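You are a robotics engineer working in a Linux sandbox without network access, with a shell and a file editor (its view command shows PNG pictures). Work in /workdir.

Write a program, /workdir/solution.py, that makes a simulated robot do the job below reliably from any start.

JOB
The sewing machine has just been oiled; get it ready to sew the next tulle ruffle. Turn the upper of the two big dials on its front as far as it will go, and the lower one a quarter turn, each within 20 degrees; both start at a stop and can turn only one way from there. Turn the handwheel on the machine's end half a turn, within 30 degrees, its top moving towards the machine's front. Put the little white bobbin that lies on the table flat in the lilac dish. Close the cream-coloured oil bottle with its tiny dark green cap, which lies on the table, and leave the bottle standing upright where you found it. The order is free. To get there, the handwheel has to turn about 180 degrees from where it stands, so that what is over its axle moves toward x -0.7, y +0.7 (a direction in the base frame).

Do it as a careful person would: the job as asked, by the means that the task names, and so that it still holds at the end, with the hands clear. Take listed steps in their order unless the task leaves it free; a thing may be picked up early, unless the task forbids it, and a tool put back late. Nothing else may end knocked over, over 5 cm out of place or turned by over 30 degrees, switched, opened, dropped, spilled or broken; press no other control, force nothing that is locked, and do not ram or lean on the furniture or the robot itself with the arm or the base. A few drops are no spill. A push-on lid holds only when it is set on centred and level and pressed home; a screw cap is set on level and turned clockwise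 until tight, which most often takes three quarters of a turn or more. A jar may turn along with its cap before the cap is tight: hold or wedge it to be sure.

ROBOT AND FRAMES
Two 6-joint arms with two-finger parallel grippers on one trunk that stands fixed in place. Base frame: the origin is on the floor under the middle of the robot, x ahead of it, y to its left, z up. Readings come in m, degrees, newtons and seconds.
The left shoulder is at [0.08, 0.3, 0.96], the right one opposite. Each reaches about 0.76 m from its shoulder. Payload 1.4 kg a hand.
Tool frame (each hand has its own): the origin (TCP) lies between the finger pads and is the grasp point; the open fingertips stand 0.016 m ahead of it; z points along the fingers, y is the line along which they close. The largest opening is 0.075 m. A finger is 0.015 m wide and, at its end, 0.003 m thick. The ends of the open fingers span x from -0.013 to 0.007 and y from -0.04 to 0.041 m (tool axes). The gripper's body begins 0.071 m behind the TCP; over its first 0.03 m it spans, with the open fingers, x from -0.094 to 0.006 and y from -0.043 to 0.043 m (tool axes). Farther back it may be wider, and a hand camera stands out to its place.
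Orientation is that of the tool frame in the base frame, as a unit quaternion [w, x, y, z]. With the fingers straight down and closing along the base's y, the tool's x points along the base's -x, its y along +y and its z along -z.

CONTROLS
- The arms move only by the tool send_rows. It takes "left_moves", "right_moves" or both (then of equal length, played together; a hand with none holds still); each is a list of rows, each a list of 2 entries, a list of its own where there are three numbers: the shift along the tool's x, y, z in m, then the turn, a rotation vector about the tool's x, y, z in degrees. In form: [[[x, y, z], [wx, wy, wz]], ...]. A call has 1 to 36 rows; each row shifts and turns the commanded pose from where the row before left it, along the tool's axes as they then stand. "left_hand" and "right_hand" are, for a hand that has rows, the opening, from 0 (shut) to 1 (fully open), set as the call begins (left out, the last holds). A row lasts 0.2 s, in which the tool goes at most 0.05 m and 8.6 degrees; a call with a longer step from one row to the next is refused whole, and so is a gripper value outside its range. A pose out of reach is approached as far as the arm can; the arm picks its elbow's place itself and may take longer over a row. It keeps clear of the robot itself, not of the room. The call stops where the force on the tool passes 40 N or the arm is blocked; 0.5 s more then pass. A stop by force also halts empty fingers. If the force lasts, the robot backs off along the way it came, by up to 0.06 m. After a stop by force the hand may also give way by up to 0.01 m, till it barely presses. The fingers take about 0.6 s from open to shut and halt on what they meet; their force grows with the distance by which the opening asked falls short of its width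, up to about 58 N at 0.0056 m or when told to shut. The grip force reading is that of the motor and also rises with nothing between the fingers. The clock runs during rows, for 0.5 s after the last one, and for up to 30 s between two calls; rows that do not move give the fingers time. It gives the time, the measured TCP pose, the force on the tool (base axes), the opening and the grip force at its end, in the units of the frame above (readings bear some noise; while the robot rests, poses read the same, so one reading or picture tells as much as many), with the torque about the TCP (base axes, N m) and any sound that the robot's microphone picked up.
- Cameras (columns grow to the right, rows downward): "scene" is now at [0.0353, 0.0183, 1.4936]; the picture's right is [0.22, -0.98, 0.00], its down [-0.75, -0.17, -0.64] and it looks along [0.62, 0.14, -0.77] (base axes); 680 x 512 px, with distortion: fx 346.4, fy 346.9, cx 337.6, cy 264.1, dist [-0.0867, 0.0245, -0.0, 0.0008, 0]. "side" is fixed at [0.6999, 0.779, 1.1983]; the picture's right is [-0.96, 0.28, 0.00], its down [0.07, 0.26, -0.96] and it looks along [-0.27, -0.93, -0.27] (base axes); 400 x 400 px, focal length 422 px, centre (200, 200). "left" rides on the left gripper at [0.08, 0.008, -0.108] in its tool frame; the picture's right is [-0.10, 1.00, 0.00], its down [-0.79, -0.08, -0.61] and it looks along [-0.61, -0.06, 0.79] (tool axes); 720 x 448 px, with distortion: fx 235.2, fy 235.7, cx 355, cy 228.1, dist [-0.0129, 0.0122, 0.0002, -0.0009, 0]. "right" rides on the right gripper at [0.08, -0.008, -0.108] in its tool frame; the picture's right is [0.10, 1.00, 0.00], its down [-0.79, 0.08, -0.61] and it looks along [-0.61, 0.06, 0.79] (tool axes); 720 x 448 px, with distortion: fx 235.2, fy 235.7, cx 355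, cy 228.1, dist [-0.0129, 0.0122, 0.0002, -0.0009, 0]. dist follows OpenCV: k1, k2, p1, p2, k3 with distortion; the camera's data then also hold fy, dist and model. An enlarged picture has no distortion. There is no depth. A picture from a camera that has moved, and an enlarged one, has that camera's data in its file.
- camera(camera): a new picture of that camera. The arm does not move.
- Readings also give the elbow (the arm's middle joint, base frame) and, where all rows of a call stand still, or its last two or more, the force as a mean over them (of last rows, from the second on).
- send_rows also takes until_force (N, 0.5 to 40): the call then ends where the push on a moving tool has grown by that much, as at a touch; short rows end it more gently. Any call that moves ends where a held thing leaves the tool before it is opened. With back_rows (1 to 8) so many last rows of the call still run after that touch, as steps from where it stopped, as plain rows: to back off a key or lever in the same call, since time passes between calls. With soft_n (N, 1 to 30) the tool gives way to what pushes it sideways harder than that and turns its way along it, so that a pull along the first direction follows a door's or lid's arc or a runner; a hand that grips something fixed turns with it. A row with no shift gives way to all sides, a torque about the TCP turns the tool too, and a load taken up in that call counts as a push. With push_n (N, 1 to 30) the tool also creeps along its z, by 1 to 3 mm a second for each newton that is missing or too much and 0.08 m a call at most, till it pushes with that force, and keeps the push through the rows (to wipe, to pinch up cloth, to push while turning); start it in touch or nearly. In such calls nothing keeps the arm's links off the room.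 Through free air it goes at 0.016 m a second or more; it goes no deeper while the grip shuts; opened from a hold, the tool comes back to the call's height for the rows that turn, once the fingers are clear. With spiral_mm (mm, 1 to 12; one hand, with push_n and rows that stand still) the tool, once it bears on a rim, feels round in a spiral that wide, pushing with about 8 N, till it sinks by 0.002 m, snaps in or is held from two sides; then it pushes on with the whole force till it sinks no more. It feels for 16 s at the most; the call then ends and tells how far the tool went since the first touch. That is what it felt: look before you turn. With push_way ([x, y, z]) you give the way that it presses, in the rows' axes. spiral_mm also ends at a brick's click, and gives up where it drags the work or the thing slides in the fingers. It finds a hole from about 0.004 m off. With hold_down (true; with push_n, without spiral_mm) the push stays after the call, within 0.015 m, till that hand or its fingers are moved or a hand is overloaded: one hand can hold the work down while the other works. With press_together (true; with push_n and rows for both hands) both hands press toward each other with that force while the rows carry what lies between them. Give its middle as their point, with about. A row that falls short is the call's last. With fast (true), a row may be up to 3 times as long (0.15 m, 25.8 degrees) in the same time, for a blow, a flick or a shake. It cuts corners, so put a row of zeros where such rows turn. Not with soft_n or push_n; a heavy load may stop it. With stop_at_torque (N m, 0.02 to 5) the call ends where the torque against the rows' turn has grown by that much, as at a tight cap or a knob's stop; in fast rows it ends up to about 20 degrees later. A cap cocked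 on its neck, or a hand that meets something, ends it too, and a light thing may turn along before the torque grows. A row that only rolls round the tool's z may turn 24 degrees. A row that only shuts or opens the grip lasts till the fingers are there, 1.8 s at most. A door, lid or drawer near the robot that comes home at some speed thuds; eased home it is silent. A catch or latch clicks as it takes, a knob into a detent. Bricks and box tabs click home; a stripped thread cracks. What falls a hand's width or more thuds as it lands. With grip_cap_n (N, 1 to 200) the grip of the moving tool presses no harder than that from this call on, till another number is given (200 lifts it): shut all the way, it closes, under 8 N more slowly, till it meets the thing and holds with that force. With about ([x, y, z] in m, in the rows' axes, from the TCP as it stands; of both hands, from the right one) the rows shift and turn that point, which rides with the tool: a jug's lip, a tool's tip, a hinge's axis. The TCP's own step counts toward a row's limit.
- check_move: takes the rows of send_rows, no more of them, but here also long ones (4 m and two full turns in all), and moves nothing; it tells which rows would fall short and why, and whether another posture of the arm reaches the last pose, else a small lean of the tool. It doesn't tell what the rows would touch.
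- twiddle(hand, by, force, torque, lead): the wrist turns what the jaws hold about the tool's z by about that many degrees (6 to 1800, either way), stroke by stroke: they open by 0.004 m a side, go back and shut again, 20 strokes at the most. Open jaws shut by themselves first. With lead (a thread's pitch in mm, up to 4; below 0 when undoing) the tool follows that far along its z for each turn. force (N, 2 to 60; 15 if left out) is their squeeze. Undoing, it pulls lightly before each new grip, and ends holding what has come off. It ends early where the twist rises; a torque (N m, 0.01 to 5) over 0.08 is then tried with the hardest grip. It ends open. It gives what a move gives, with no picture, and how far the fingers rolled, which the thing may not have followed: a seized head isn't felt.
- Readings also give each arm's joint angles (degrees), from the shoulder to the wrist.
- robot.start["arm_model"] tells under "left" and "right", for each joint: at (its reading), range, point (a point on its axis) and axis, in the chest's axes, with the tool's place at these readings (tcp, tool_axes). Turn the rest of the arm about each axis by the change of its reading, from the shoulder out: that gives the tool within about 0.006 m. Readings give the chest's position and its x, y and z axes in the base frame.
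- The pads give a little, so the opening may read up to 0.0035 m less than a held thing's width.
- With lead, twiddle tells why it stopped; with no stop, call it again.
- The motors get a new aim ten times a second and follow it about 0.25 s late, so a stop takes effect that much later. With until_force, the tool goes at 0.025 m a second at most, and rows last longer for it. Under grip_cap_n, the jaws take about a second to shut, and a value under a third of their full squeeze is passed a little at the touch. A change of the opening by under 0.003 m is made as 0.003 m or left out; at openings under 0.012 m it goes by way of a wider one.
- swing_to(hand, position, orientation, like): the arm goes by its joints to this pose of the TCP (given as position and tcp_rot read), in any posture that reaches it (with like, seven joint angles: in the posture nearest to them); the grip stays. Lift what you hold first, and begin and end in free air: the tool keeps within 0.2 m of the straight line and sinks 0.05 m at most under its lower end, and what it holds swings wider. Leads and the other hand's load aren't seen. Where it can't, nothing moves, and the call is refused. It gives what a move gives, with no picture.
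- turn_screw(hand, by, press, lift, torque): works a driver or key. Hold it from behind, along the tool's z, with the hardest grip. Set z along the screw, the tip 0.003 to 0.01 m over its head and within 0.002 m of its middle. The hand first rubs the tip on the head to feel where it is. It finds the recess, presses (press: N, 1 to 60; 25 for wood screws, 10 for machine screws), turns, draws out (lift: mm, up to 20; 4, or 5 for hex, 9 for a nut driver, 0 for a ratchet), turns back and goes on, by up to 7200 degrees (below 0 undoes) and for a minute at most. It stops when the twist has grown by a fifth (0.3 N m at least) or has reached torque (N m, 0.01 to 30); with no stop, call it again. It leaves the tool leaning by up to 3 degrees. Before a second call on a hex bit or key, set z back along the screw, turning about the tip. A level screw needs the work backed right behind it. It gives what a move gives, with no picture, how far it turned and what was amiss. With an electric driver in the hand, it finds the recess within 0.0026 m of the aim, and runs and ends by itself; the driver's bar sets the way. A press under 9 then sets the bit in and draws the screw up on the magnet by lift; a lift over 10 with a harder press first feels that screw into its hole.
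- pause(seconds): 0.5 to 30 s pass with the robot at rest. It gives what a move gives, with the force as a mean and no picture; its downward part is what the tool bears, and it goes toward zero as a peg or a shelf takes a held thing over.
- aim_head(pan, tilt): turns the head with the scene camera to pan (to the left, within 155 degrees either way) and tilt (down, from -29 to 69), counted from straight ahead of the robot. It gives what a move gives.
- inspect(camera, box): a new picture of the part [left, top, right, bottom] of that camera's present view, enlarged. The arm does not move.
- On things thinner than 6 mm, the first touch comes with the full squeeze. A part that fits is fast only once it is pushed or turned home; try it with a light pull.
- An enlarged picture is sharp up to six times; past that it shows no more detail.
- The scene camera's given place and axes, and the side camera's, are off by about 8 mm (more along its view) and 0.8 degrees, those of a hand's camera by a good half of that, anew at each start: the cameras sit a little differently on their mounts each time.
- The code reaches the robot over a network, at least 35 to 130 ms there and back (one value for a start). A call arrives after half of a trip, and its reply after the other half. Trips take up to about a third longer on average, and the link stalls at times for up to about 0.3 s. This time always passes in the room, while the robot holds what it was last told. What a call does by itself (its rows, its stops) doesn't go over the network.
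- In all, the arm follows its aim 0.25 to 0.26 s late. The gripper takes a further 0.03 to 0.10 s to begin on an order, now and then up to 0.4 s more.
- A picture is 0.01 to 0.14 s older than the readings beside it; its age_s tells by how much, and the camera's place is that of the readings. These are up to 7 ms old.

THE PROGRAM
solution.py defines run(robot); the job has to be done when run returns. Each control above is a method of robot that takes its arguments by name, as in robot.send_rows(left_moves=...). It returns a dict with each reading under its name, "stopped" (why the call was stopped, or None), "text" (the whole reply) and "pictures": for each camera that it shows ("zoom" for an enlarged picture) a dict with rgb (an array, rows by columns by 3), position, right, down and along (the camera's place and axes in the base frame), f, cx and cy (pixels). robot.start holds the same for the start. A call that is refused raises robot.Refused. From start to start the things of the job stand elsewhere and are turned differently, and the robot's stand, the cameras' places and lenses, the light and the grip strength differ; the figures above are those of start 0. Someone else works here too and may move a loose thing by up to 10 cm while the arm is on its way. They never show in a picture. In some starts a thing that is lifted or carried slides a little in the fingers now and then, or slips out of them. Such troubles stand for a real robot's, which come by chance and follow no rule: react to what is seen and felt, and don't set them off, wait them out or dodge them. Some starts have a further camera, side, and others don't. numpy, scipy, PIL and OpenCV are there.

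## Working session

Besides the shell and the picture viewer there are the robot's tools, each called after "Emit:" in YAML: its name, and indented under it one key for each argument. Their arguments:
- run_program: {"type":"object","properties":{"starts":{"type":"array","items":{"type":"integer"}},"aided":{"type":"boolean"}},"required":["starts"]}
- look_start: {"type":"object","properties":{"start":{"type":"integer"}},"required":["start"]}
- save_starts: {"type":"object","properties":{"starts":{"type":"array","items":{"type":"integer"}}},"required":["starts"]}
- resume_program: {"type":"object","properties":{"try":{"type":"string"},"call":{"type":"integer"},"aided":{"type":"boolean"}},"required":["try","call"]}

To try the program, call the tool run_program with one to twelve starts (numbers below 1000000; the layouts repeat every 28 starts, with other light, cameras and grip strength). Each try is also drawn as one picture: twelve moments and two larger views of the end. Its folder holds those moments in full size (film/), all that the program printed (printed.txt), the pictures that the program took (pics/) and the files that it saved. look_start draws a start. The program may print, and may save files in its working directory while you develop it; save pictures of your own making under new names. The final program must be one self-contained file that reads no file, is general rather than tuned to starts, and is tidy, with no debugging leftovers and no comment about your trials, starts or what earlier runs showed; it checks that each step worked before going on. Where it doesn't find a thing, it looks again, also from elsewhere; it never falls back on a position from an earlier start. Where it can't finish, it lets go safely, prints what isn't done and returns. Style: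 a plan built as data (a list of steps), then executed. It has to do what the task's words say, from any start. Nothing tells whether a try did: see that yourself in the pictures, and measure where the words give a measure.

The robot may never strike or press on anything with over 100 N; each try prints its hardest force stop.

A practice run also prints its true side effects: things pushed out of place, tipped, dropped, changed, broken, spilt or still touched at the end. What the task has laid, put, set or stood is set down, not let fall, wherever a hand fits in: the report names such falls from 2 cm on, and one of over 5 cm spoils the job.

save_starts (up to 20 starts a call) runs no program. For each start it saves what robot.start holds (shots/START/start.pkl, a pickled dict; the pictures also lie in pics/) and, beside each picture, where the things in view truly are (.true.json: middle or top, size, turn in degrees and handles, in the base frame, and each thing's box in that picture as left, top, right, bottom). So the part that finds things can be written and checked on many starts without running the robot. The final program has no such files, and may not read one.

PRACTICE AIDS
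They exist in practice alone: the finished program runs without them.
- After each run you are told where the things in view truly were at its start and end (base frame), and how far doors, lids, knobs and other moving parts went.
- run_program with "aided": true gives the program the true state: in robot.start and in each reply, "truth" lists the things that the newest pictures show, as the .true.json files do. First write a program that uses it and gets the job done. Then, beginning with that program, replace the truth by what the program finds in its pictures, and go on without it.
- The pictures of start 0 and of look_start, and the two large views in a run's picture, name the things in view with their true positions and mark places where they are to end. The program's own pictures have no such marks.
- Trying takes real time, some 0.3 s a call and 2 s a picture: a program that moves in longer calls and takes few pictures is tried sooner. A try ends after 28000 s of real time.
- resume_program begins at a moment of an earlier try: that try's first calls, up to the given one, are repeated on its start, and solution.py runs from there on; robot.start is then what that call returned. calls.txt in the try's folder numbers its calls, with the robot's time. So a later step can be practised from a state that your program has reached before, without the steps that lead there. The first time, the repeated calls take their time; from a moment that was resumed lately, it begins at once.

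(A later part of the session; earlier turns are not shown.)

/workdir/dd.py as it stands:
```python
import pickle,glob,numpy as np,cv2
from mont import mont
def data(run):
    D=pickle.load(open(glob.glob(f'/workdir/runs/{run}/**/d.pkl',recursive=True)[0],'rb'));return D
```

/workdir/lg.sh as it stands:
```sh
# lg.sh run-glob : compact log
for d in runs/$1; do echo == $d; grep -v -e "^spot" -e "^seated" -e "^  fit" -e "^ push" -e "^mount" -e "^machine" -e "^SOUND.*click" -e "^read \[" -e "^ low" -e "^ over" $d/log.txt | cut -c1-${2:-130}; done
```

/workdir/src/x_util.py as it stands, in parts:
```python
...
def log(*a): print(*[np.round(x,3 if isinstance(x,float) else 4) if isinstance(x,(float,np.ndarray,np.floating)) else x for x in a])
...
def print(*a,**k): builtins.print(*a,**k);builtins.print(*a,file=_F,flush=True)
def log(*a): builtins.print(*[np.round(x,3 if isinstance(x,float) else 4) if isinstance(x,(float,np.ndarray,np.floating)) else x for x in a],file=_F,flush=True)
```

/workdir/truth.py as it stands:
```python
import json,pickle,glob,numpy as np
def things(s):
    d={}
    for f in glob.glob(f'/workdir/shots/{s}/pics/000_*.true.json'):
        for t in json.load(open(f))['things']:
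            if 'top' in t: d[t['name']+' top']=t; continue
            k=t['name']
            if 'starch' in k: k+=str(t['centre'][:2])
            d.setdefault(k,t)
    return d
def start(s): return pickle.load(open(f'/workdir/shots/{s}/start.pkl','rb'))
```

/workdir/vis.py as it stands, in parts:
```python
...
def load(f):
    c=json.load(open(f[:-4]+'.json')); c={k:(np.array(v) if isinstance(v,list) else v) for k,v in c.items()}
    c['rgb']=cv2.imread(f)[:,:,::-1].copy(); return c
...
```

View /workdir/runs/026_start114/film.png

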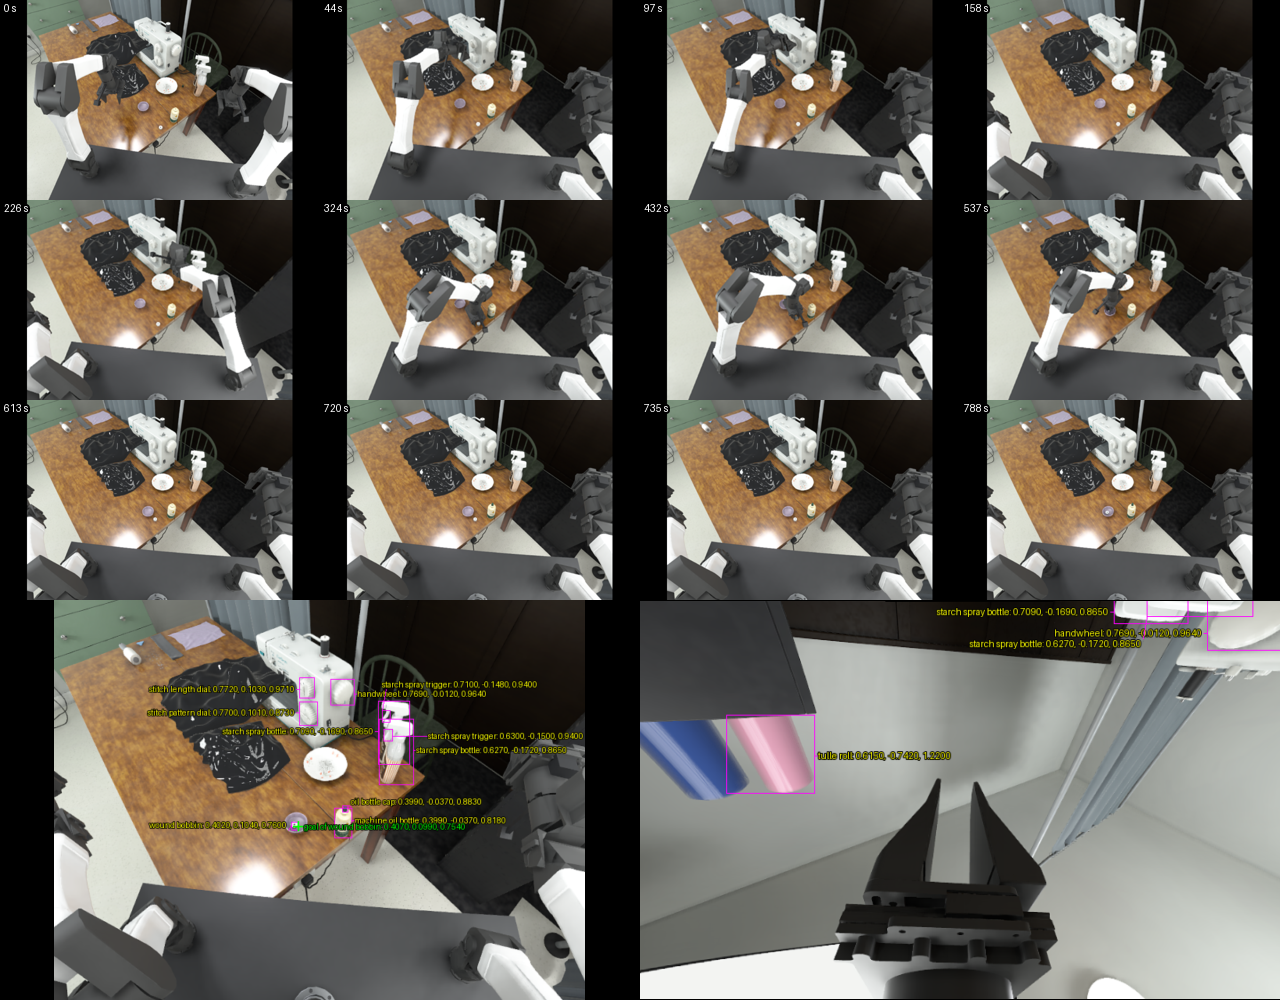

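```bash
cd /workdir && cat t40.py && cat off.py | head -40 && python - <<'E'
import pickle,numpy as np
L=pickle.load(open('runs/026_start114/log.pkl','rb'))
print(len(L))
E
```

```text
exec(open('off.py').read())
import sys
run=sys.argv[1];s=int(sys.argv[2])
L=pickle.load(open(f'runs/{run}/log.pkl','rb'));b=Bench(fake(s));A=dict(left=b.arms[0],right=b.arms[1])
for i,(side,a0,m0,aims,m1,F) in enumerate(L):
    if int(sys.argv[3])<=i<=int(sys.argv[4]):
        a=A[side];p,R=a.forward(m1);pa,Ra=a.forward(aims[-1])
        print(i,side,len(aims),'p',p.round(3),'lag',mm((pa-p)@R),'m',m1.round(0),'aim-m',(aims[-1]-m1).round(1),'F',F)
import glob
DEBUG=[]
for f in sorted(glob.glob('/workdir/src/p[1-9]*.py'))+['/workdir/src/x_util.py']: exec(compile(open(f).read(),f,'exec'))
from dd import *
import truth,time,types,json
def V(D,k): return View(**{a:b for a,b in D[k]['view'].items() if a in View.__dataclass_fields__})
def fake(s): return types.SimpleNamespace(start=truth.start(s))
RUNS=[('011_start%d'%s,s) for s in(0,6,14,22,34,27)]
def pic(path):
    d=json.load(open(path[:-4]+'.json'));d['rgb']=cv2.imread(path)[...,::-1].copy();return View.of(d)
def draw(v,pts,col=(255,0,0),im=None,k=1):
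    im=cv2.resize(v.rgb,None,fx=k,fy=k,interpolation=cv2.INTER_CUBIC) if im is None else im
    for u in (v.project(pts).reshape(-1,2)+.5)*k-.5: cv2.circle(im,(int(round(u[0])),int(round(u[1]))),1,col,-1)
    return im
def crop(v,im,p,span,k=1,size=260):
    u=(v.project(p)+.5)*k-.5;h=span/2/v.pixel_size(p)*k
    M=np.array([[size/2/h,0,size/2-u[0]*size/2/h],[0,size/2/h,size/2-u[1]*size/2/h]]);return cv2.warpAffine(im,M,(size,size),flags=cv2.INTER_CUBIC)
def tworld(s,cloth=True):
    T=truth.things(s);M=Frame(np.array(T['handwheel']['pivot'])*[1,1,0],turn(UP,135));room=Room();B=room.blocks;B.update(machine_blocks(M))
    B['sprays']=spray_blocks(Frame(M.at([-.069,.168,0]),turn(UP,87)))+spray_blocks(Frame(M.at([-.013,.228,0]),turn(UP,83)))
    f=lambda n:np.array(T[n]['centre'])*[1,1,0]+[0,0,.75]
    B['saucer']=[post(M.at([.12,.078,.75]),.074,.028)];B['dish']=[post(f('lilac dish'),.034,.021)];B['oil bottle']=[post(f('machine oil bottle'),.022,.112),post(f('machine oil bottle'),.011,.137)]
    if cloth: B['cloth']=[post(M.at([.3,-.17,.75]),.16,.035),post(M.at([.3,-.19,.75]),.09,.1)]
    return M,room,f
def tbench(s):
    b=Bench(fake(s));b.machine,b.room,f=tworld(s,False)
    v=View.of(truth.start(s)['pictures']['scene'])
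    global _H
    if '_H' not in globals():
        v=pic(sorted(glob.glob('runs/011_start0/pics/0*_scene.png'))[1]);M0=search_machine(v)[0];_H=(Heap(v,M0),M0)
    import copy;H=copy.copy(_H[0]);H.corner=H.corner+(b.machine.origin-_H[1].origin)[:2];b.room.blocks['cloth']=[H]
    return b,f
def D(run): return pickle.load(open(f'/workdir/runs/{run}/data.pkl','rb'))
def rbench(run,s):
    """bench rebuilt from a run's first head pictures"""
    b=Bench(fake(s%28));P=sorted(glob.glob(f'runs/{run}/pics/*.png'));k=[i for i,p in enumerate(P) if p.endswith('_scene.png') and '000_' not in p]
    b.wide=pic(P[k[0]]);rough,_=search_machine(b.wide);view=pic(P[k[0]+1]);fitted,_,m=fit_panel(view,rough,.012)
    axes = turn(UP, np.degrees(np.arctan2(fitted.axes[1, 0], fitted.axes[0, 0])))
    b.machine = Frame(view.at_height(view.project(fitted.at(PANEL)), PANEL[2]) - axes @ PANEL, axes)
    b.reference=pic(P[k[0]+2]);b.room.blocks.update(machine_blocks(b.machine), cloth=[Heap(b.wide, b.machine)])
310
```

```bash
cd /workdir && python t40.py 026_start114 2 100 400 > /tmp/o.txt; awk '$2=="left"' /tmp/o.txt | sed -n 1,60p | cut -c1-170
```

```text
104 left 5 p [0.282 0.571 1.091] lag [-9.5 -2.1  7.2] m [-51. -37. 151. -27.  89.  -1.] aim-m [ 1.1  1.7 -6.2  7.9  1.3 -1.3] F [-0.2 -0.3  0.9]
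105 left 20 p [0.342 0.039 0.811] lag [  8.3  -1.6 -23.9] m [38. 37. 95. 48. 93. 66.] aim-m [ 0.1 -1.2 -3.3  5.9 -2.9  0.2] F [-3.8  3.7  0.3]
106 left 8 p [0.343 0.038 0.767] lag [ 13.7   1.3 -18.9] m [38. 42. 98. 40. 93. 66.] aim-m [ 0.3 -1.6 -1.2  4.8 -3.7  0.5] F [0.7 0.3 3.8]
107 left 3 p [0.328 0.035 0.769] lag [ 12.1  -2.7 -28.4] m [39. 42. 98. 43. 92. 67.] aim-m [ 0.5 -2.7 -1.9  5.3 -3.5  0.1] F [-0.9  1.6  0.2]
108 left 3 p [0.33  0.033 0.773] lag [  9.4  -4.5 -34. ] m [40. 42. 97. 44. 92. 67.] aim-m [ 0.2 -3.5 -2.1  5.4 -3.6  0. ] F [ 0.1  1.3 -1.8]
109 left 3 p [0.333 0.031 0.779] lag [  7.6  -3.9 -33.6] m [39. 41. 96. 44. 92. 67.] aim-m [-0.  -3.3 -2.4  5.6 -3.4  0.1] F [-0.5 -0.6 -2.2]
110 left 15 p [0.345 0.03  0.766] lag [11.3  9.2  1.1] m [38. 43. 97. 39. 92. 66.] aim-m [ 0.1  0.3  0.5  2.  -2.   0.3] F [-2.8  1.  12.5]
111 left 3 p [0.343 0.029 0.766] lag [16.8  9.4 -8.1] m [38. 42. 97. 40. 92. 66.] aim-m [ 0.5 -0.5 -0.2  4.4 -2.8  0.4] F [-2.3  2.6  8. ]
112 left 3 p [0.342 0.029 0.767] lag [25.  18.4 -9.3] m [39. 42. 97. 40. 91. 66.] aim-m [ 1.1 -0.8  0.4  6.3 -3.   0.3] F [ 2.3 -0.6  8. ]
113 left 3 p [0.341 0.03  0.767] lag [ 30.8  23.8 -12.1] m [39. 42. 97. 40. 92. 66.] aim-m [ 1.2 -1.   0.7  7.7 -4.   0.1] F [2.4 0.9 6.7]
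114 left 3 p [0.339 0.03  0.767] lag [ 35.5  28.  -14.8] m [39. 42. 97. 40. 93. 67.] aim-m [ 1.4 -1.1  0.6  9.2 -4.7 -0.1] F [3.6 1.3 6.4]
115 left 3 p [0.336 0.031 0.767] lag [ 37.8  30.3 -16.9] m [39. 42. 97. 41. 92. 67.] aim-m [ 1.6 -1.2  0.5 10.1 -4.9 -0.2] F [6.8 0.2 5.4]
116 left 3 p [0.33  0.033 0.767] lag [ 35.6  28.2 -17.4] m [40. 42. 97. 42. 93. 67.] aim-m [ 1.4 -1.4  0.5  9.4 -5.2 -0.8] F [5.4 0.9 5.1]
117 left 3 p [0.327 0.034 0.768] lag [ 27.4  20.1 -17.1] m [40. 43. 97. 43. 92. 67.] aim-m [ 0.8 -1.3 -0.2  8.  -4.7 -0.8] F [0.  2.8 4.6]
118 left 3 p [0.328 0.034 0.767] lag [20.2 18.4 -7.6] m [39. 43. 96. 44. 91. 67.] aim-m [ 0.4 -0.2 -0.2  6.3 -3.2 -0.4] F [-1.4  2.6  7.3]
119 left 5 p [0.33  0.031 0.767] lag [20.5 22.1 -7.9] m [39. 44. 95. 44. 90. 67.] aim-m [ 0.5 -0.6  0.4  6.4 -2.7 -0.6] F [ 3.4 -1.3  8.2]
120 left 9 p [0.335 0.035 0.809] lag [  5.4  -1.9 -32.9] m [39. 38. 93. 51. 93. 67.] aim-m [-0.1 -2.6 -3.3  6.  -2.7 -0.1] F [ 3.2 -1.6 -2.6]
121 left 9 p [0.464 0.16  0.806] lag [  5.3  -5.2 -13. ] m [20. 52. 70. 58. 93. -1.] aim-m [-0.4  0.2 -3.1  5.2 -2.9 -0.4] F [-6.4  1.9  0.8]
122 left 7 p [0.463 0.165 0.78 ] lag [  8.8  -7.1 -10.8] m [20. 53. 73. 53. 93. -2.] aim-m [-0.1 -0.  -2.   4.9 -2.9 -0.4] F [0.1 0.  1. ]
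123 left 3 p [0.452 0.162 0.784] lag [  4.7  -9.7 -17.1] m [20. 53. 72. 56. 92. -2.] aim-m [ 0.2 -0.7 -2.3  4.8 -3.1 -0.2] F [-1.4  1.   0.7]
124 left 3 p [0.454 0.16  0.787] lag [  4.2  -9.2 -17.3] m [21. 53. 72. 56. 92. -2.] aim-m [ 0.1 -0.9 -2.2  4.5 -3.2 -0.3] F [-3.4  1.8 -0.1]
125 left 16 p [0.465 0.163 0.77 ] lag [12.  -6.1  3.4] m [20. 55. 73. 51. 92. -2.] aim-m [-0.3  0.8  0.   2.2 -2.6 -0. ] F [ 0.2 -0.5  7.1]
126 left 5 p [0.465 0.163 0.77 ] lag [12.  -6.1  3.4] m [20. 55. 73. 51. 92. -2.] aim-m [-0.3  0.8  0.   2.2 -2.6 -0. ] F [-0.2 -0.4  7. ]
127 left 7 p [0.464 0.165 0.774] lag [  4.   -5.8 -22.9] m [20. 54. 73. 52. 92. -2.] aim-m [-0.2 -1.5 -2.4  5.6 -2.7  0.1] F [ 4.3 -2.  -1.5]
128 left 3 p [0.454 0.163 0.787] lag [  3.3 -10.  -23.3] m [20. 52. 73. 55. 92. -2.] aim-m [ 0.3 -1.1 -3.2  5.9 -3.   0.1] F [ 3.4 -0.3 -2.8]
129 left 3 p [0.457 0.159 0.79 ] lag [  5.3  -9.6 -13.6] m [20. 53. 72. 55. 92. -2.] aim-m [ 0.1 -0.1 -2.5  4.9 -3.1  0.1] F [-4.8  1.3  0.6]
130 left 3 p [0.453 0.161 0.783] lag [  7.5  -7.5 -11.6] m [20. 53. 72. 55. 92. -2.] aim-m [-0.2  0.  -2.3  4.9 -3.1 -0. ] F [-7.4  2.9  1.5]
131 left 3 p [0.454 0.162 0.785] lag [  4.2  -7.4 -17.6] m [20. 53. 72. 56. 91. -2.] aim-m [-0.1 -0.5 -2.9  5.2 -2.8 -0.1] F [-2.6  0.  -1.3]
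132 left 3 p [0.455 0.161 0.787] lag [  3.6  -8.  -18.1] m [20. 53. 72. 56. 91. -2.] aim-m [ 0.  -0.7 -2.7  5.  -2.9 -0.1] F [-1.4  0.1 -0.1]
133 left 16 p [0.466 0.163 0.77 ] lag [11.5 -5.6  2.8] m [20. 55. 73. 51. 92. -2.] aim-m [-0.2  0.8 -0.3  2.5 -2.2 -0. ] F [-3.9 -1.   7.3]
134 left 5 p [0.466 0.163 0.77 ] lag [11.5 -5.6  2.8] m [20. 55. 73. 51. 92. -2.] aim-m [-0.2  0.8 -0.3  2.5 -2.2 -0. ] F [-4.   0.4  7.7]
135 left 7 p [0.464 0.165 0.773] lag [  3.1  -4.8 -23.7] m [20. 54. 73. 52. 92. -2.] aim-m [-0.2 -1.6 -2.5  5.4 -2.5  0.2] F [ 2.4 -1.1 -2.3]
136 left 3 p [0.455 0.164 0.789] lag [  2.5  -8.9 -22.3] m [20. 52. 73. 55. 92. -2.] aim-m [ 0.1 -0.9 -3.3  5.7 -3.   0. ] F [ 4.7 -1.5 -3.8]
137 left 3 p [0.461 0.161 0.788] lag [  6.4  -8.2 -10.4] m [20. 53. 72. 55. 91. -2.] aim-m [-0.   0.2 -2.4  4.7 -2.9 -0. ] F [-2.9  1.8  1.3]
138 left 3 p [0.456 0.161 0.784] lag [  8.   -8.5 -11.8] m [20. 54. 71. 56. 91. -2.] aim-m [ 0.  -0.2 -1.9  4.7 -2.8 -0. ] F [-2.8  1.4  1.4]
139 left 3 p [0.455 0.163 0.785] lag [  5.9  -7.8 -16.4] m [20. 54. 71. 56. 91. -2.] aim-m [-0.1 -0.6 -2.4  5.  -2.9 -0. ] F [-2.   0.1  0.9]
140 left 3 p [0.455 0.161 0.788] lag [  5.1  -8.6 -15.9] m [20. 54. 70. 57. 91. -2.] aim-m [ 0.1 -0.8 -1.9  4.3 -2.9 -0. ] F [-3.4  2.4  0. ]
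141 left 3 p [0.457 0.162 0.787] lag [  5.1  -7.9 -11.6] m [20. 54. 70. 57. 91. -2.] aim-m [-0.1 -0.3 -1.9  4.  -3.  -0. ] F [-5.9  1.6  0.3]
142 left 14 p [0.464 0.164 0.77 ] lag [ 9.6 -5.1  3.1] m [19. 55. 72. 52. 92. -3.] aim-m [-0.2  0.5  0.3  1.5 -2.   0. ] F [ 3.5 -2.6  7.5]
143 left 5 p [0.464 0.164 0.77 ] lag [ 9.6 -5.2  3.1] m [19. 55. 72. 52. 92. -3.] aim-m [-0.2  0.5  0.3  1.5 -2.   0. ] F [ 2.9 -1.1  7.8]
144 left 4 p [0.487 0.163 0.776] lag [ -2.2  -4.4 -22.2] m [19. 54. 73. 47. 94. -3.] aim-m [-0.1 -1.4 -2.8  4.9 -2.4  0.1] F [ 4.3 -1.9 -1.9]
145 left 9 p [0.336 0.036 0.809] lag [  8.7  -0.6 -30.2] m [39. 37. 96. 48. 93. 67.] aim-m [ 0.  -2.6 -2.5  5.8 -3.4 -0. ] F [ 4.3 -1.7 -0.9]
146 left 16 p [0.342 0.037 0.766] lag [14.7  2.2  2.5] m [38. 42. 98. 40. 93. 66.] aim-m [ 0.4  1.  -0.1  1.3 -3.4  0.6] F [-3.7  4.8 14.4]
147 left 5 p [0.344 0.034 0.766] lag [15.3  6.7  2.6] m [38. 42. 98. 39. 92. 66.] aim-m [ 0.5  1.  -0.1  2.2 -2.7  0.5] F [-3.6  4.4 13.8]
148 left 11 p [0.348 0.038 0.808] lag [  2.6  -5.1 -33.2] m [38. 36. 96. 46. 95. 66.] aim-m [-0.1 -2.7 -3.4  5.9 -2.7  0.1] F [-0.8  0.  -1.7]
149 left 20 p [0.286 0.57  1.09 ] lag [-10.6  -1.1   6.5] m [-51. -37. 151. -27.  89.  -0.] aim-m [ 0.8  1.4 -5.9  7.5  0.8 -1.3] F [-2.   0.3 -0.7]
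150 left 5 p [0.285 0.57  1.091] lag [-10.1  -2.2   6.8] m [-51. -37. 151. -27.  89.  -0.] aim-m [ 0.9  1.5 -6.   7.6  0.8 -1.2] F [1.4 1.6 1.9]
151 left 20 p [0.354 0.045 0.812] lag [  7.7  -1.  -23. ] m [36. 37. 95. 48. 93. 69.] aim-m [ 0.  -0.7 -3.9  6.6 -3.   0.3] F [-5.8  5.1  0.8]
152 left 8 p [0.353 0.046 0.767] lag [ 13.2   0.6 -19. ] m [36. 42. 98. 40. 94. 70.] aim-m [ 0.2 -1.3 -1.7  4.9 -4.   0.2] F [-0.8  1.8  4.2]
153 left 3 p [0.34  0.04  0.768] lag [ 11.1  -2.2 -28.4] m [38. 42. 97. 42. 92. 70.] aim-m [ 0.3 -2.4 -2.4  5.8 -3.5  0.1] F [-0.5  1.3 -0.4]
154 left 3 p [0.341 0.041 0.773] lag [  6.6  -5.1 -33.9] m [37. 42. 97. 44. 92. 70.] aim-m [-0.1 -3.1 -2.7  5.6 -3.5  0. ] F [-0.8 -0.1 -2.3]
155 left 3 p [0.345 0.037 0.779] lag [  6.5  -4.5 -32.6] m [37. 41. 96. 44. 92. 70.] aim-m [-0.2 -2.9 -2.8  5.7 -3.4  0. ] F [ 1.6 -0.5 -1.4]
156 left 3 p [0.347 0.036 0.779] lag [  7.8   1.6 -24.2] m [37. 41. 96. 43. 92. 70.] aim-m [-0.2 -2.  -2.   5.6 -3.1  0.1] F [ 1.4 -0.9 -0.3]
157 left 3 p [0.343 0.04  0.776] lag [  9.4   4.4 -21.5] m [37. 41. 97. 44. 92. 70.] aim-m [-0.1 -1.8 -1.7  5.6 -3.1 -0.2] F [-0.2 -0.5  1.5]
158 left 3 p [0.342 0.039 0.776] lag [  9.7   2.1 -23.5] m [37. 41. 97. 43. 92. 70.] aim-m [ 0.  -1.9 -2.   5.7 -3.1 -0.2] F [-0.2  0.1  1. ]
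159 left 3 p [0.343 0.04  0.776] lag [  8.2   0.2 -25.5] m [37. 41. 97. 43. 92. 70.] aim-m [-0.1 -2.1 -2.3  5.7 -3.2 -0.2] F [-2.7  0.7  0.5]
160 left 3 p [0.344 0.038 0.778] lag [  9.   -0.1 -25.6] m [37. 41. 96. 44. 92. 70.] aim-m [ 0.  -2.2 -2.1  5.4 -3.2 -0.2] F [-0.7  0.2 -1.4]
161 left 13 p [0.351 0.038 0.766] lag [5.7 6.4 1.7] m [36. 43. 97. 40. 91. 69.] aim-m [-0.1  0.3  0.3  1.2 -1.3  0.2] F [-1.4  0.  11.9]
162 left 3 p [0.349 0.037 0.766] lag [ 8.4  4.  -5.9] m [37. 43. 97. 40. 91. 69.] aim-m [ 0.1 -0.3 -0.5  2.7 -2.   0.2] F [-0.4  0.7  9.6]
163 left 3 p [0.349 0.037 0.766] lag [11.3  6.7 -9.4] m [37. 43. 97. 40. 91. 69.] aim-m [ 0.3 -0.6 -0.7  4.1 -2.2  0.3] F [0.6 0.3 7.9]
```

```bash
cd /workdir && python t40.py 026_start114 2 0 104 | awk '$2=="left"' | cut -c1-150 | sed 's/  */ /g' | head -60; sh lg.sh 026_start114 | head -40
```

```text
0 left 5 p [0.396 0.303 0.963] lag [-0.8 -0. -6.3] m [-0. 25. 78. 77. 90. -0.] aim-m [ 0. -0.9 -0.3 0.1 -0. -0.1] F [ 0.2 -0.8 -1.7]
1 left 17 p [0.292 0.575 1.106] lag [-0.1 0.8 -1.5] m [-50. -35. 145. -20. 90. -0.] aim-m [-0.1 -0.5 0.5 -0.4 0.1 0.2] F [2.8 2.5 0.9]
4 left 16 p [0.42 0.151 0.949] lag [-0.8 -1.5 1. ] m [ 23. 8. 105. 37. 91. 2.] aim-m [ 0.3 0.5 -0.6 0.4 0.2 0.2] F [-3.6 2.2 -2. ]
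5 left 15 p [0.291 0.574 1.1 ] lag [-0.6 -0.2 -0.6] m [-50. -35. 145. -19. 90. -2.] aim-m [ 0.1 -0.2 0.3 -0.5 0. -0. ] F [2.2 1.9 3.3]
8 left 5 p [0.29 0.574 1.1 ] lag [-1.1 -0.5 -0.5] m [-50. -35. 145. -19. 90. -2.] aim-m [ 0.1 -0.2 0.2 -0.4 0. -0. ] F [1.3 1.1 1.1]
9 left 20 p [0.716 0.153 0.93 ] lag [ 6.2 -2.4 4.1] m [ 5. 59. 52. 8. 53. -19.] aim-m [ 0.2 1.1 -1. 1. -0.2 -0.3] F [-9.4 -0.1 0.3]
10 left 5 p [0.716 0.153 0.93 ] lag [ 5.5 -2.1 3.6] m [ 5. 59. 52. 8. 53. -19.] aim-m [ 0.2 1. -1. 1. -0.2 -0.3] F [-8.1 0.7 -0.2]
11 left 18 p [0.754 0.192 0.996] lag [-0.8 -9.2 -2.1] m [ 4. 59. 74. -44. 54. -112.] aim-m [-0.3 0.7 0.2 -0.4 -0.1 -0.1] F [ 5. -0.2 1. ]
12 left 4 p [0.741 0.131 0.974] lag [-3.8 -7.4 1.2] m [ 9. 61. 74. -44. 54. -111.] aim-m [ 0.1 0.9 -0.2 -0.1 -0.1 -0.2] F [-2.8 1.3 1.6]
13 left 5 p [0.748 0.124 0.973] lag [-2.4 -7. 2.3] m [ 9. 63. 70. -43. 54. -111.] aim-m [ 0.2 0.8 -0.7 0.9 0.6 -0.3] F [-6.5 0.8 1.6]
14 left 3 p [0.75 0.124 0.967] lag [-1.9 -4.5 2.1] m [ 9. 63. 70. -42. 55. -112.] aim-m [ 0.2 0.6 -0.6 0.5 0.4 -0.1] F [-7.2 1.1 1.1]
15 left 3 p [0.75 0.124 0.968] lag [0.2 2.2 0.8] m [ 9. 63. 70. -42. 54. -112.] aim-m [ 0.1 0.2 -0.3 -0.6 0. -0.2] F [-2.2 0. 0.3]
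16 left 3 p [0.75 0.124 0.97 ] lag [0.6 2.2 0.2] m [ 9. 63. 70. -42. 54. -112.] aim-m [-0. 0.2 -0.2 -0.6 -0.2 -0.1] F [-0.2 -0.4 0.1]
17 left 9 p [0.766 0.107 0.973] lag [-3.3 -7.1 2.5] m [ 10. 68. 60. -37. 55. -112.] aim-m [ 0.3 0.9 -0.7 0.6 0.6 0.1] F [-7.9 1.9 1.3]
18 left 5 p [0.767 0.108 0.97 ] lag [-3.5 -3.7 2.1] m [ 11. 68. 60. -37. 56. -111.] aim-m [ 0.2 0.7 -0.5 0.2 -0.1 -0.3] F [-10. 2. 3.
19 left 30 p [0.769 0.112 0.971] lag [ 5. -2.3 0.5] m [ 8. 69. 44. -22. 53. -12.] aim-m [-0. 0.7 -0.6 0.3 -0.3 1.3] F [-1.3 -0.6 1.3]
20 left 5 p [0.768 0.111 0.97 ] lag [ 5. -0.6 0.2] m [ 8. 69. 44. -22. 53. -11.] aim-m [-0.1 0.7 -0.5 0.3 -0.2 0.2] F [-7.5 0.5 1.2]
21 left 7 p [0.743 0.134 0.961] lag [-12.9 3.1 -2.4] m [ 6. 60. 62. -31. 51. -11.] aim-m [-0.2 -1.3 0.5 -0.5 -0.4 0. ] F [ 8.1 -1.2 -0.9]
22 left 5 p [0.743 0.135 0.961] lag [-12.9 3. -2.3] m [ 6. 60. 62. -31. 51. -11.] aim-m [-0.2 -1.3 0.5 -0.5 -0.4 0. ] F [ 7.8 -0.8 -1.7]
23 left 12 p [0.743 0.132 0.966] lag [-3.3 8.3 0. ] m [ 9. 58. 74. -41. 54. -81.] aim-m [ 0.1 -0.9 0.3 0. -0. -0.5] F [ 9.5 -0.6 -1.8]
24 left 5 p [0.75 0.125 0.973] lag [ 0.5 -7. 1.4] m [ 9. 60. 70. -40. 55. -82.] aim-m [ 0.1 0.7 -0.4 0.4 0.1 -0.1] F [-7.4 1.9 0.6]
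25 left 3 p [0.75 0.124 0.968] lag [ 0.1 -4.9 1.2] m [ 9. 60. 70. -39. 55. -82.] aim-m [ 0.2 0.5 -0.2 -0.1 0.3 -0. ] F [-5.3 0.3 1. ]
26 left 3 p [0.75 0.125 0.969] lag [-0.1 -5.5 -0.5] m [ 9. 60. 70. -39. 55. -82.] aim-m [-0. 0.4 0.4 -0.5 -0.3 -0. ] F [1.5 0. 0.6]
27 left 10 p [0.766 0.107 0.972] lag [ 0.7 -6.3 1.8] m [ 11. 65. 60. -35. 56. -82.] aim-m [ 0.1 0.8 -0.7 0.6 0.3 0.2] F [-8.2 1.6 1.3]
28 left 5 p [0.766 0.107 0.971] lag [ 0.7 -5.4 1.6] m [ 11. 65. 60. -35. 56. -82.] aim-m [ 0.1 0.7 -0.6 0.5 0.3 0.1] F [-4.7 0.9 0.9]
29 left 28 p [0.769 0.111 0.974] lag [ 8.5 -1. -0.1] m [ 6. 75. 32. -17. 51. 10.] aim-m [0. 0.5 0.3 0.2 0. 2.8] F [-5.1 0.9 0.8]
30 left 5 p [0.769 0.111 0.974] lag [ 8.9 -1.4 0.3] m [ 6. 75. 32. -16. 51. 10.] aim-m [ 0.1 0.4 0.6 -0.4 0.1 3.1] F [-2.3 0.6 -0.5]
31 left 8 p [0.745 0.134 0.966] lag [-12.5 -0.1 -3. ] m [ 4. 63. 56. -29. 49. 7.] aim-m [-0.4 -1.1 -0.6 1.5 -0.3 2.5] F [15.1 -1.9 -2. ]
32 left 21 p [0.285 0.571 1.095] lag [-5.3 0.1 5.4] m [-50. -37. 151. -27. 90. -0.] aim-m [ 0.5 1.4 -5.4 7.8 0.8 -1.3] F [3. 2.1 1.1]
33 left 5 p [0.285 0.571 1.094] lag [-6.4 -0.5 5.6] m [-50. -37. 151. -27. 90. -0.] aim-m [ 0.6 1.4 -5.6 7.8 0.7 -1.2] F [2.6 1.3 1.2]
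34 left 20 p [0.718 0.154 0.927] lag [ 2.8 -5.1 1.5] m [ 5. 58. 54. 5. 54. -21.] aim-m [-0.1 1.7 -3.6 4. -1.5 1.9] F [-3.2 1.2 -0.5]
35 left 5 p [0.718 0.153 0.926] lag [ 2.7 -4. 0.9] m [ 5. 58. 54. 6. 54. -21.] aim-m [-0.1 1.4 -3. 3.3 -1.2 2.2] F [-4.3 0.8 0.6]
36 left 5 p [0.733 0.137 0.887] lag [ 9.6 -8.7 -0.4] m [ 8. 61. 66. -20. 63. -12.] aim-m [ 0.3 0.1 0.3 1.8 -0.2 2.7] F [4.4 0.5 0.6]
37 left 5 p [0.74 0.13 0.882] lag [ 4.2 -7.5 -0.5] m [ 9. 64. 61. -19. 63. -12.] aim-m [ 0.2 0. -0.8 3. -0.6 2.6] F [-8.5 1.2 0.8]
38 left 3 p [0.736 0.129 0.879] lag [-2.7 -4.9 -3.8] m [ 8. 64. 61. -18. 62. -12.] aim-m [-0.1 -0.8 -0.6 3.2 -1.1 2.3] F [-1.2 0.1 -0.9]
39 left 3 p [0.734 0.127 0.877] lag [-7.5 -5.2 -3.5] m [ 9. 63. 61. -17. 62. -12.] aim-m [-0. -1. -0.6 2.7 -1.2 2.4] F [ 4.1 -0.8 -2.1]
40 left 3 p [0.733 0.128 0.876] lag [-13.7 -3.1 -3.5] m [ 8. 63. 61. -17. 61. -12.] aim-m [-0. -1.2 -0.9 2.3 -0.9 2.4] F [-5.8 -0.4 -0.7]
41 left 3 p [0.735 0.125 0.881] lag [-14.5 -3. -3.6] m [ 9. 63. 61. -17. 61. -12.] aim-m [-0. -1.3 -1.2 3. -0.9 2.3] F [ 6.9 -0.7 -1.5]
42 left 13 p [0.754 0.121 0.879] lag [ 5.6 -7.7 7.2] m [ 9. 69. 49. -11. 63. -11.] aim-m [ 0.8 1.5 -1.7 0.5 1. 2.4] F [-18.1 5.7 4.6]
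43 left 5 p [0.753 0.118 0.878] lag [ 5.3 -4.5 6.6] m [ 9. 70. 48. -10. 62. -11.] aim-m [ 0.8 1.2 -0.9 -0.3 2.2 2.1] F [-11. 4.7 5. ]
44 left 29 p [0.752 0.117 0.872] lag [ 0.7 -10.5 -0.3] m [ 8. 74. 62. -41. 76. 80.] aim-m [ 0.5 -2.9 1.3 4. 1.7 2.3] F [-3.8 2.3 -1.4]
45 left 5 p [0.752 0.118 0.868] lag [ 0.9 -14.4 0.1] m [ 8. 74. 62. -41. 76. 80.] aim-m [ 0.6 -3. 1.2 3.6 1.8 2.3] F [1.2 0. 0. ]
46 left 7 p [0.723 0.134 0.86 ] lag [ -0.5 -14.8 -4.2] m [ 7. 69. 76. -51. 75. 78.] aim-m [-0. -3.2 2.1 1.9 -0.4 1.7] F [ 5.9 -0.7 -3.2]
47 left 21 p [0.284 0.571 1.094] lag [-6.5 -0.6 5.9] m [-51. -37. 151. -27. 89. -0.] aim-m [ 0.9 1.4 -5.8 8.2 1.3 -1.4] F [2.8 1.8 1. ]
104 left 5 p [0.282 0.571 1.091] lag [-9.5 -2.1 7.2] m [-51. -37. 151. -27. 89. -1.] aim-m [ 1.1 1.7 -6.2 7.9 1.3 -1.3] F [-0.2 -0.3 0.9]
== runs/026_start114
register left [-0.3 -0.1 -0.1 -0.8  0.2  1.5] [-2.1  6.7 -1. ]
register right [ 0.3 -0.  -0.1 -0.7  0.8 -2.1] [ 0.9  6.  -0.6]
panel [0.86 1.   1.  ] [-4.4 -0.2 -2.1] [-0.2  0.2 -0.2] [-0.3 -0.1 -0.1 -0.8  0.2  1.5] [-2.1  6.7 -1. ]
panel [0.84 0.99 1.  ] [0.3 0.6 0.4] [ 0.   0.  -0.1] [-0.3 -0.1 -0.  -0.8 -0.1  1.7] [-5.9  7.1 -2.6]
upper dial left 200.0 100.0 [ 0.  0. -1.] [-0.  0. -1.]
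 before [-0.2  0.1  0.2]
 in [ 0.9  3.2 -1.2] [-7.9  1.9  1.3]
 grip 0.056 [ 1.3 -0.2 -0.8] [-10.    2.    3.2]
 turned 100.0 99.226 0.056 [-0.5  3.8 -1.9] [-1.3 -0.6  1.3]
upper dial left 194.0 94.0 [-0. -0. -1.] [ 0. -0. -1.]
 before [-0.3  0.7 -0.1]
 in [-0.9  1.7 -0.5] [-8.2  1.6  1.3]
 grip 0.057 [-0.8  0.8 -0.3] [-4.7  0.9  0.9]
 turned 94.0 90.992 0.056 [-5.3  1.8 -0.9] [-5.1  0.9  0.8]
panel [0.85 1.   1.  ] [-4.5 -0.1 -2.5] [-0.2  0.2 -0.1] [-0.3 -0.1 -0.1 -0.8  0.2  1.5] [-2.1  6.7 -1. ]
panel [0.83 0.99 1.  ] [0.4 0.2 0.4] [ 0.   0.1 -0.2] [-0.3 -0.1 -0.  -0.8 -0.1  1.7] [-6.2  7.2 -3. ]
lower dial left 148.775 90.0 [ 0.2563  0.1392 -0.9565] [-0.4185  0.1392 -0.8975]
 before [-0.3  2.  -1.1]
 in [-2.   6.  -5.5] [-18.1   5.7   4.6]
 grip 0.007 [-1.5  3.  -4.9] [-11.    4.7   5. ]
 turned 90.0 77.004 0.007 [-7.5  1.1 -2.2] [-3.8  2.3 -1.4]
wheel [7.7 7.3 6.8] 0.673 03_wheel
read handwheel 2.0 0.6914 04_read
wheel [ 0.2 -2.4  0.1] 0.724 05_wheel
handwheel right 127.5 40.0 [-0.766   0.     -0.6428] [-0.766  -0.     -0.6428]
wheel [ 2.  -2.   0.9] 0.806 06_wheel
 before [-0.9  0.3 -0.1]
 in [ 1.5  3.3 -2. ] [-9.4 -3.6  1.4]
 grip 0.073 [ 1.6  2.9 -1.9] [-1.6 -0.2  1. ]
 turned 40.0 38.647 0.073 [ 1.6 -2.8 -2.6] [-10.1  -4.6   1. ]
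handwheel right 127.5 40.0 [-0.766   0.     -0.6428] [-0.766  -0.     -0.6428]
wheel [-3.2  1.3  1.5] 0.775 07_wheel
 before [-0.2 -0.4  0.4]
 in [ 1.8  1.3 -2.4] [-16.3  -7.5   1. ]
 grip 0.072 [ 2.   0.7 -2.2] [-8.4 -3.  -0.2]
 turned 40.0 38.701 0.072 [ 2.9 -2.9 -3.9] [-11.9  -5.4   3.3]
handwheel right 127.5 40.0 [-0.766  -0.     -0.6428] [-0.766   0.     -0.6428]
wheel [ 0.1  0.1 -0.4] 0.81 08_wheel
 before [ 0.8  0.1 -1. ]
```

```bash
cd /workdir && grep -n "torque" runs/026_start114/calls.txt | cut -c1-400 | head; sed -n 52,60p runs/026_start114/calls.txt | cut -c1-250; for r in 026_start112 026_start115 025_start86 025_start87 025_start60; do echo $r; python t40.py $r 2 0 400 | awk '$2=="left"' | grep -e "m \[-[45][0-9]\. -3" | cut -c1-150 | sed 's/  */ /g' | sed 's/.*aim-m//' | cut -d F -f1 | tr '\n' ' ' ; echo; done
```

```text
52 105.8 s camera
53 105.9 s inspect
54 109.3 s inspect
55 109.8 s camera
56 109.8 s inspect
57 113.0 s inspect
58 117.8 s send_rows
59 122.5 s send_rows
60 122.5 s inspect
026_start112
 [ 0.3 -0.4 0.6 -0.7 0.3 0.4]   [-0.1 0.1 -0.1 -0.1 -0.2 -0.1]   [ 0.1 0.1 -0.2 -0. 0. -0. ]   [-0.4 -0.2 0.6 0.1 0.1 0.5]   [-0.3 -0.1 0.5 0. 0. 0.4]   [ 0.1 -0.6 0.7 0.5 0.4 -0.3]   [ 0.2 -0.4 0.3 0.2 0.4 -0.2]   [-0.4 -0.6 1. -0.9 -0.5 0.3]  
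026_start115
 [-0.4 -0.3 0.5 -0.7 -0.3 0.1]   [-0. -0.3 0.5 -0.7 0. -0.3]   [ 0. -0.3 0.4 -0.6 0. -0.3]   [-0.1 -0.2 0.2 0.4 0.3 0.3]   [-0.1 -0.1 0.1 0.4 0.1 0.3]   [-0.2 -0.2 0.3 0.5 0.2 -0.2]  
025_start86
 [-0.4 -0.3 0.4 -0.5 -0.4 -0. ]   [-0.3 -0.3 0. -0.1 -0.2 -0. ]   [-0.2 -0.3 -0.1 -0.1 -0.1 -0. ]   [-0.1 -0.2 0.5 -0. 0.3 0.3]   [-0.1 -0.1 0.5 -0. 0.3 0.3]   [ 0.1 -0.6 0.4 0.6 0.4 -0. ]   [ 0.3 -0.4 0.1 0.5 0.4 0. ]   [ 0.1 -0.2 0.4 -0.6 0.3 0.2]  
025_start87
 [ 0.1 -0.1 0.2 -0.4 0.2 0.2]   [-0.2 -0.2 0.7 -1. -0.1 0.2]   [-0.1 -0.2 0.6 -1. -0. 0.3]   [-0.2 0.4 -1. 0.8 -0.4 0.3]   [-0.2 0.3 -0.6 0.8 -0.4 0.3]   [-0.1 -0.4 -0.5 0.9 -0.2 0.6]   [ 0. -0.4 -0.7 0.9 -0.2 0.4]   [-0.2 0.3 -1.3 1.4 -0.6 0.4]   [-0.1 0.3 -1.2 1.4 -0.6 0.4]   [-0.1 0.3 -1.3 1.3 -0.7 0.4]  
025_start60
 [ 0.1 -0.4 0.7 -0.8 -0. 0.2]   [-0.1 -0.3 0.5 -0.6 -0.3 -0. ]   [-0. -0.2 0.4 -0.6 -0.2 -0. ]   [ 0. -0.4 0.4 0.5 0.2 0.1]   [ 0.1 -0.4 0.3 0.5 0.2 0.2]   [-0. -0.5 0.5 0.3 0.3 0.3]   [ 0.2 -0.5 0.5 0.2 0.5 0.2]   [-0.4 -0.4 0.3 0.5 -0.1 0.4]   [-0.4 -0.3 0.2 0.5 -0.6 0.3]   [-0.3 -0.4 0.4 0.3 -0.1 -0.4]   [-0.3 -0.3 0.2 0.1 -0. -0.4]   [-0.1 -0.2 0.4 0.2 0.1 -0.4]   [ 0. 0.1 0. -0.3 0.1 -0.2]   [ 0. -0.5 0.5 -0.3 -0.1 0.3]   [ 0.2 -0.1 0.1 -0.1 0.1 0. ]   [ 0.1 -0.6 0.3 1. 0.4 -0.5]   [ 0. -0.6 0.3 0.4 0.1 -0.2]   [-0.2 -0.6 0.6 0.3 0.1 -0.4]  
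```

```bash
cd /workdir && python t40.py 026_start114 2 200 300 | awk '$2=="left"' | cut -c1-150 | sed 's/  */ /g' | sed -n 18,42p; grep -n -i "stop\|torque" runs/026_start114/calls.txt | head
```

```text
217 left 5 p [0.415 0.098 0.77 ] lag [ 7.6 -6.8 -0.7] m [31. 50. 81. 47. 93. -1.] aim-m [-0.2 0.8 -1.1 2.9 -2.9 0. ] F [ 0.2 -1.8 7.8]
218 left 7 p [0.412 0.102 0.772] lag [ 0.5 -6.9 -26.6] m [30. 50. 82. 48. 92. -1.] aim-m [-0. -2. -2.8 5.7 -2.8 0.2] F [ 0.5 -0.8 -1.2]
219 left 3 p [0.401 0.1 0.788] lag [ -1.1 -9.4 -29.3] m [31. 49. 81. 52. 92. -1.] aim-m [ 0.2 -2. -3.4 5.8 -3.2 -0.1] F [ 0.5 0.4 -2.5]
220 left 3 p [0.404 0.096 0.791] lag [ -1.2 -9. -27.8] m [32. 48. 80. 52. 92. -1.] aim-m [ 0.2 -1.8 -3.4 5.6 -3. -0. ] F [ 1.2 0.1 -1.8]
221 left 3 p [0.406 0.096 0.791] lag [ 1.4 -7.4 -21.5] m [31. 48. 80. 52. 92. -1.] aim-m [-0.2 -1. -3.1 5.4 -3.2 -0. ] F [-0.3 0.8 -0.3]
222 left 3 p [0.406 0.097 0.789] lag [ 6.6 -8.9 -16.3] m [31. 48. 80. 52. 92. -1.] aim-m [-0. -0.3 -2.8 5.8 -3.3 -0. ] F [ 1.1 -0.3 2.3]
223 left 3 p [0.403 0.097 0.789] lag [ 5.8 -9.7 -17.7] m [31. 48. 80. 52. 92. -1.] aim-m [ 0.1 -0.5 -2.9 5.8 -3.4 -0.1] F [-1.4 1.2 1. ]
224 left 16 p [0.41 0.099 0.77 ] lag [ 5.8 -5. 0.3] m [31. 50. 81. 48. 92. -1.] aim-m [-0.2 0.7 -0.8 2.1 -2.2 -0. ] F [-4.3 -0.1 9.4]
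225 left 5 p [0.41 0.099 0.77 ] lag [ 5.9 -5.1 0.4] m [31. 50. 81. 48. 92. -1.] aim-m [-0.2 0.7 -0.8 2.1 -2.2 0. ] F [-0.7 0. 9.1]
226 left 6 p [0.411 0.101 0.772] lag [ 0.6 -4.7 -27.1] m [30. 50. 82. 48. 92. -1.] aim-m [-0.1 -2.1 -2.7 5.7 -2.3 -0.1] F [ 5.4 -3.7 -2.6]
227 left 3 p [0.402 0.102 0.788] lag [ -1.1 -7.9 -28.7] m [31. 48. 81. 52. 92. -1.] aim-m [ 0.1 -1.8 -3.7 6. -2.8 -0.1] F [ 3.4 -1.8 -2.4]
228 left 3 p [0.407 0.098 0.789] lag [ -0.6 -9.2 -23.6] m [31. 48. 81. 51. 92. -1.] aim-m [ 0.1 -1. -3.7 5.8 -3.2 -0. ] F [-0.2 0.4 -0.1]
229 left 3 p [0.405 0.098 0.79 ] lag [ 0.5 -8.8 -22.6] m [31. 48. 80. 52. 92. -1.] aim-m [ 0.1 -0.9 -3.6 5.8 -3.2 -0.2] F [-1.5 1.8 0. ]
230 left 17 p [0.414 0.099 0.77 ] lag [ 7.6 -5.1 -0.5] m [30. 50. 82. 47. 92. -1.] aim-m [-0.3 0.8 -1.1 2.9 -2.4 -0.2] F [-0.5 -1.8 8.5]
231 left 5 p [0.415 0.099 0.77 ] lag [ 7.7 -5.1 -0.5] m [30. 50. 82. 47. 92. -1.] aim-m [-0.2 0.8 -1.1 2.9 -2.4 -0.2] F [-0.7 -0.5 8.6]
232 left 11 p [0.344 0.049 0.81 ] lag [ 6.9 -0.9 -30.4] m [37. 36. 97. 47. 93. 65.] aim-m [-0.2 -2.2 -3.4 6.6 -3.2 -0.2] F [ 3.7 -1.6 -2.1]
233 left 15 p [0.35 0.049 0.766] lag [12.6 3.8 1.2] m [36. 42. 99. 39. 92. 64.] aim-m [ 0.3 0.8 -0.4 2.1 -2.6 0.4] F [-3.6 3.4 13.4]
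234 left 5 p [0.353 0.045 0.766] lag [13.2 9.1 1.4] m [36. 42. 99. 38. 91. 64.] aim-m [ 0.4 0.8 -0.2 3.1 -1.8 0.5] F [-3.2 2.7 13.1]
235 left 11 p [0.356 0.049 0.808] lag [ 2.4 -5.5 -32.4] m [36. 36. 97. 44. 94. 64.] aim-m [-0.1 -2.2 -4. 6.6 -2.5 0.2] F [ 0.5 0.2 -1.5]
236 left 20 p [0.283 0.571 1.087] lag [-13.4 -3.9 7.5] m [-52. -37. 152. -27. 88. -0.] aim-m [ 1.7 1.5 -6.4 7.5 1.7 -1.6] F [2.6 1.3 1.9]
237 left 5 p [0.282 0.571 1.088] lag [-13. -4.2 7.9] m [-52. -37. 152. -27. 88. -0.] aim-m [ 1.8 1.7 -6.4 7.6 1.9 -1.6] F [1.9 0.6 0.9]
238 left 20 p [0.366 0.058 0.813] lag [ 3.2 -0.4 -23.8] m [ 38. 34. 98. 46. 103. 81.] aim-m [-0. -0.9 -4. 6.4 -2.9 -0. ] F [-4.4 4.5 0.6]
239 left 8 p [0.365 0.059 0.767] lag [ 8.2 1.5 -20.4] m [ 38. 39. 101. 38. 103. 81.] aim-m [ 0.1 -1.4 -2.3 5.5 -3.8 0.2] F [-3. 2.4 4. ]
240 left 3 p [0.355 0.052 0.769] lag [ 5.5 -0.7 -29.4] m [ 39. 39. 101. 40. 102. 81.] aim-m [ 0.2 -2.4 -3. 6.5 -3.5 -0.2] F [ 0.9 -1.3 0.1]
241 left 3 p [0.356 0.053 0.774] lag [ 2. -3.1 -33.4] m [ 39. 39. 100. 41. 102. 81.] aim-m [-0.1 -2.9 -3.3 6.5 -3.5 -0.2] F [-0.1 -0.6 -2. ]
```

```bash
cd /workdir && python t40.py 026_start114 2 242 252 | cut -c1-150 | sed 's/  */ /g'; ls runs/026_start114 | grep -v pkl
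```

```text
242 left 3 p [0.358 0.051 0.779] lag [ 2. -3.6 -33.1] m [ 39. 39. 99. 42. 102. 81.] aim-m [-0.1 -2.8 -3.3 6.3 -3.5 -0.2] F [ 0.9 -1. -1.7]
243 left 14 p [0.366 0.048 0.776] lag [5.5 7.1 9.1] m [ 38. 39. 100. 39. 101. 80.] aim-m [-0.4 1.8 -0.3 1. -1.6 0.5] F [-5.6 2.4 17.5]
244 left 3 p [0.365 0.047 0.776] lag [14. 18.5 16.3] m [ 38. 39. 99. 39. 101. 80.] aim-m [ 0.2 2.6 0.9 1.3 -2. 0.7] F [ 0. -0.4 22.9]
245 left 3 p [0.365 0.047 0.775] lag [17.2 24.9 22. ] m [ 38. 39. 100. 39. 101. 80.] aim-m [ 0.3 3.2 1.6 1.1 -2.1 0.7] F [-2.5 2.5 23.9]
246 left 3 p [0.364 0.047 0.774] lag [19.6 29.8 26.9] m [ 38. 39. 100. 39. 101. 80.] aim-m [ 0.4 3.9 2. 1. -2. 0.8] F [-0.4 1.1 28.3]
247 left 3 p [0.361 0.048 0.767] lag [18.7 32. 25.9] m [ 38. 40. 101. 38. 101. 80.] aim-m [ 0.6 3.8 2. 1.6 -1.4 1.1] F [0.4 0.2 0.8]
248 left 10 p [0.47 0.199 1.009] lag [-1.9 -0.4 -1.8] m [ 12. -3. 114. 21. 97. 55.] aim-m [-0.2 -0.6 0.5 -0.6 -0.3 -0.4] F [ 3.5 -2.3 0.6]
249 left 14 p [0.292 0.574 1.101] lag [-0.3 1.2 -1.1] m [-50. -35. 145. -19. 90. -1.] aim-m [-0.2 -0.3 0.3 -0.3 -0.1 -0.4] F [3.7 0.8 0.9]
250 right 5 p [ 0.412 -0.361 1.104] lag [2.2 0.6 0.4] m [-11. -36. 145. -19. 89. 2.] aim-m [ 0.2 0.2 0.2 -0.2 0.2 -0.3] F [-0.3 -0.8 0.4]
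251 right 9 p [ 0.577 -0.186 1.138] lag [5.4 0.9 3. ] m [ 17. 10. 88. 10. 109. 26.] aim-m [ 0.3 0.9 -0.8 0.9 0.3 0.2] F [-4.3 -1.6 -3.1]
252 right 11 p [ 0.625 -0.001 0.879] lag [ 9.9 -0.2 5.1] m [ 32. 57. 54. 22. 116. 36.] aim-m [ 0.4 1.3 -0.4 0.1 0.5 0.2] F [-5.7 -5.2 -0.4]
calls.txt
film
film.png
log.txt
pics
printed.txt
solution.py
```

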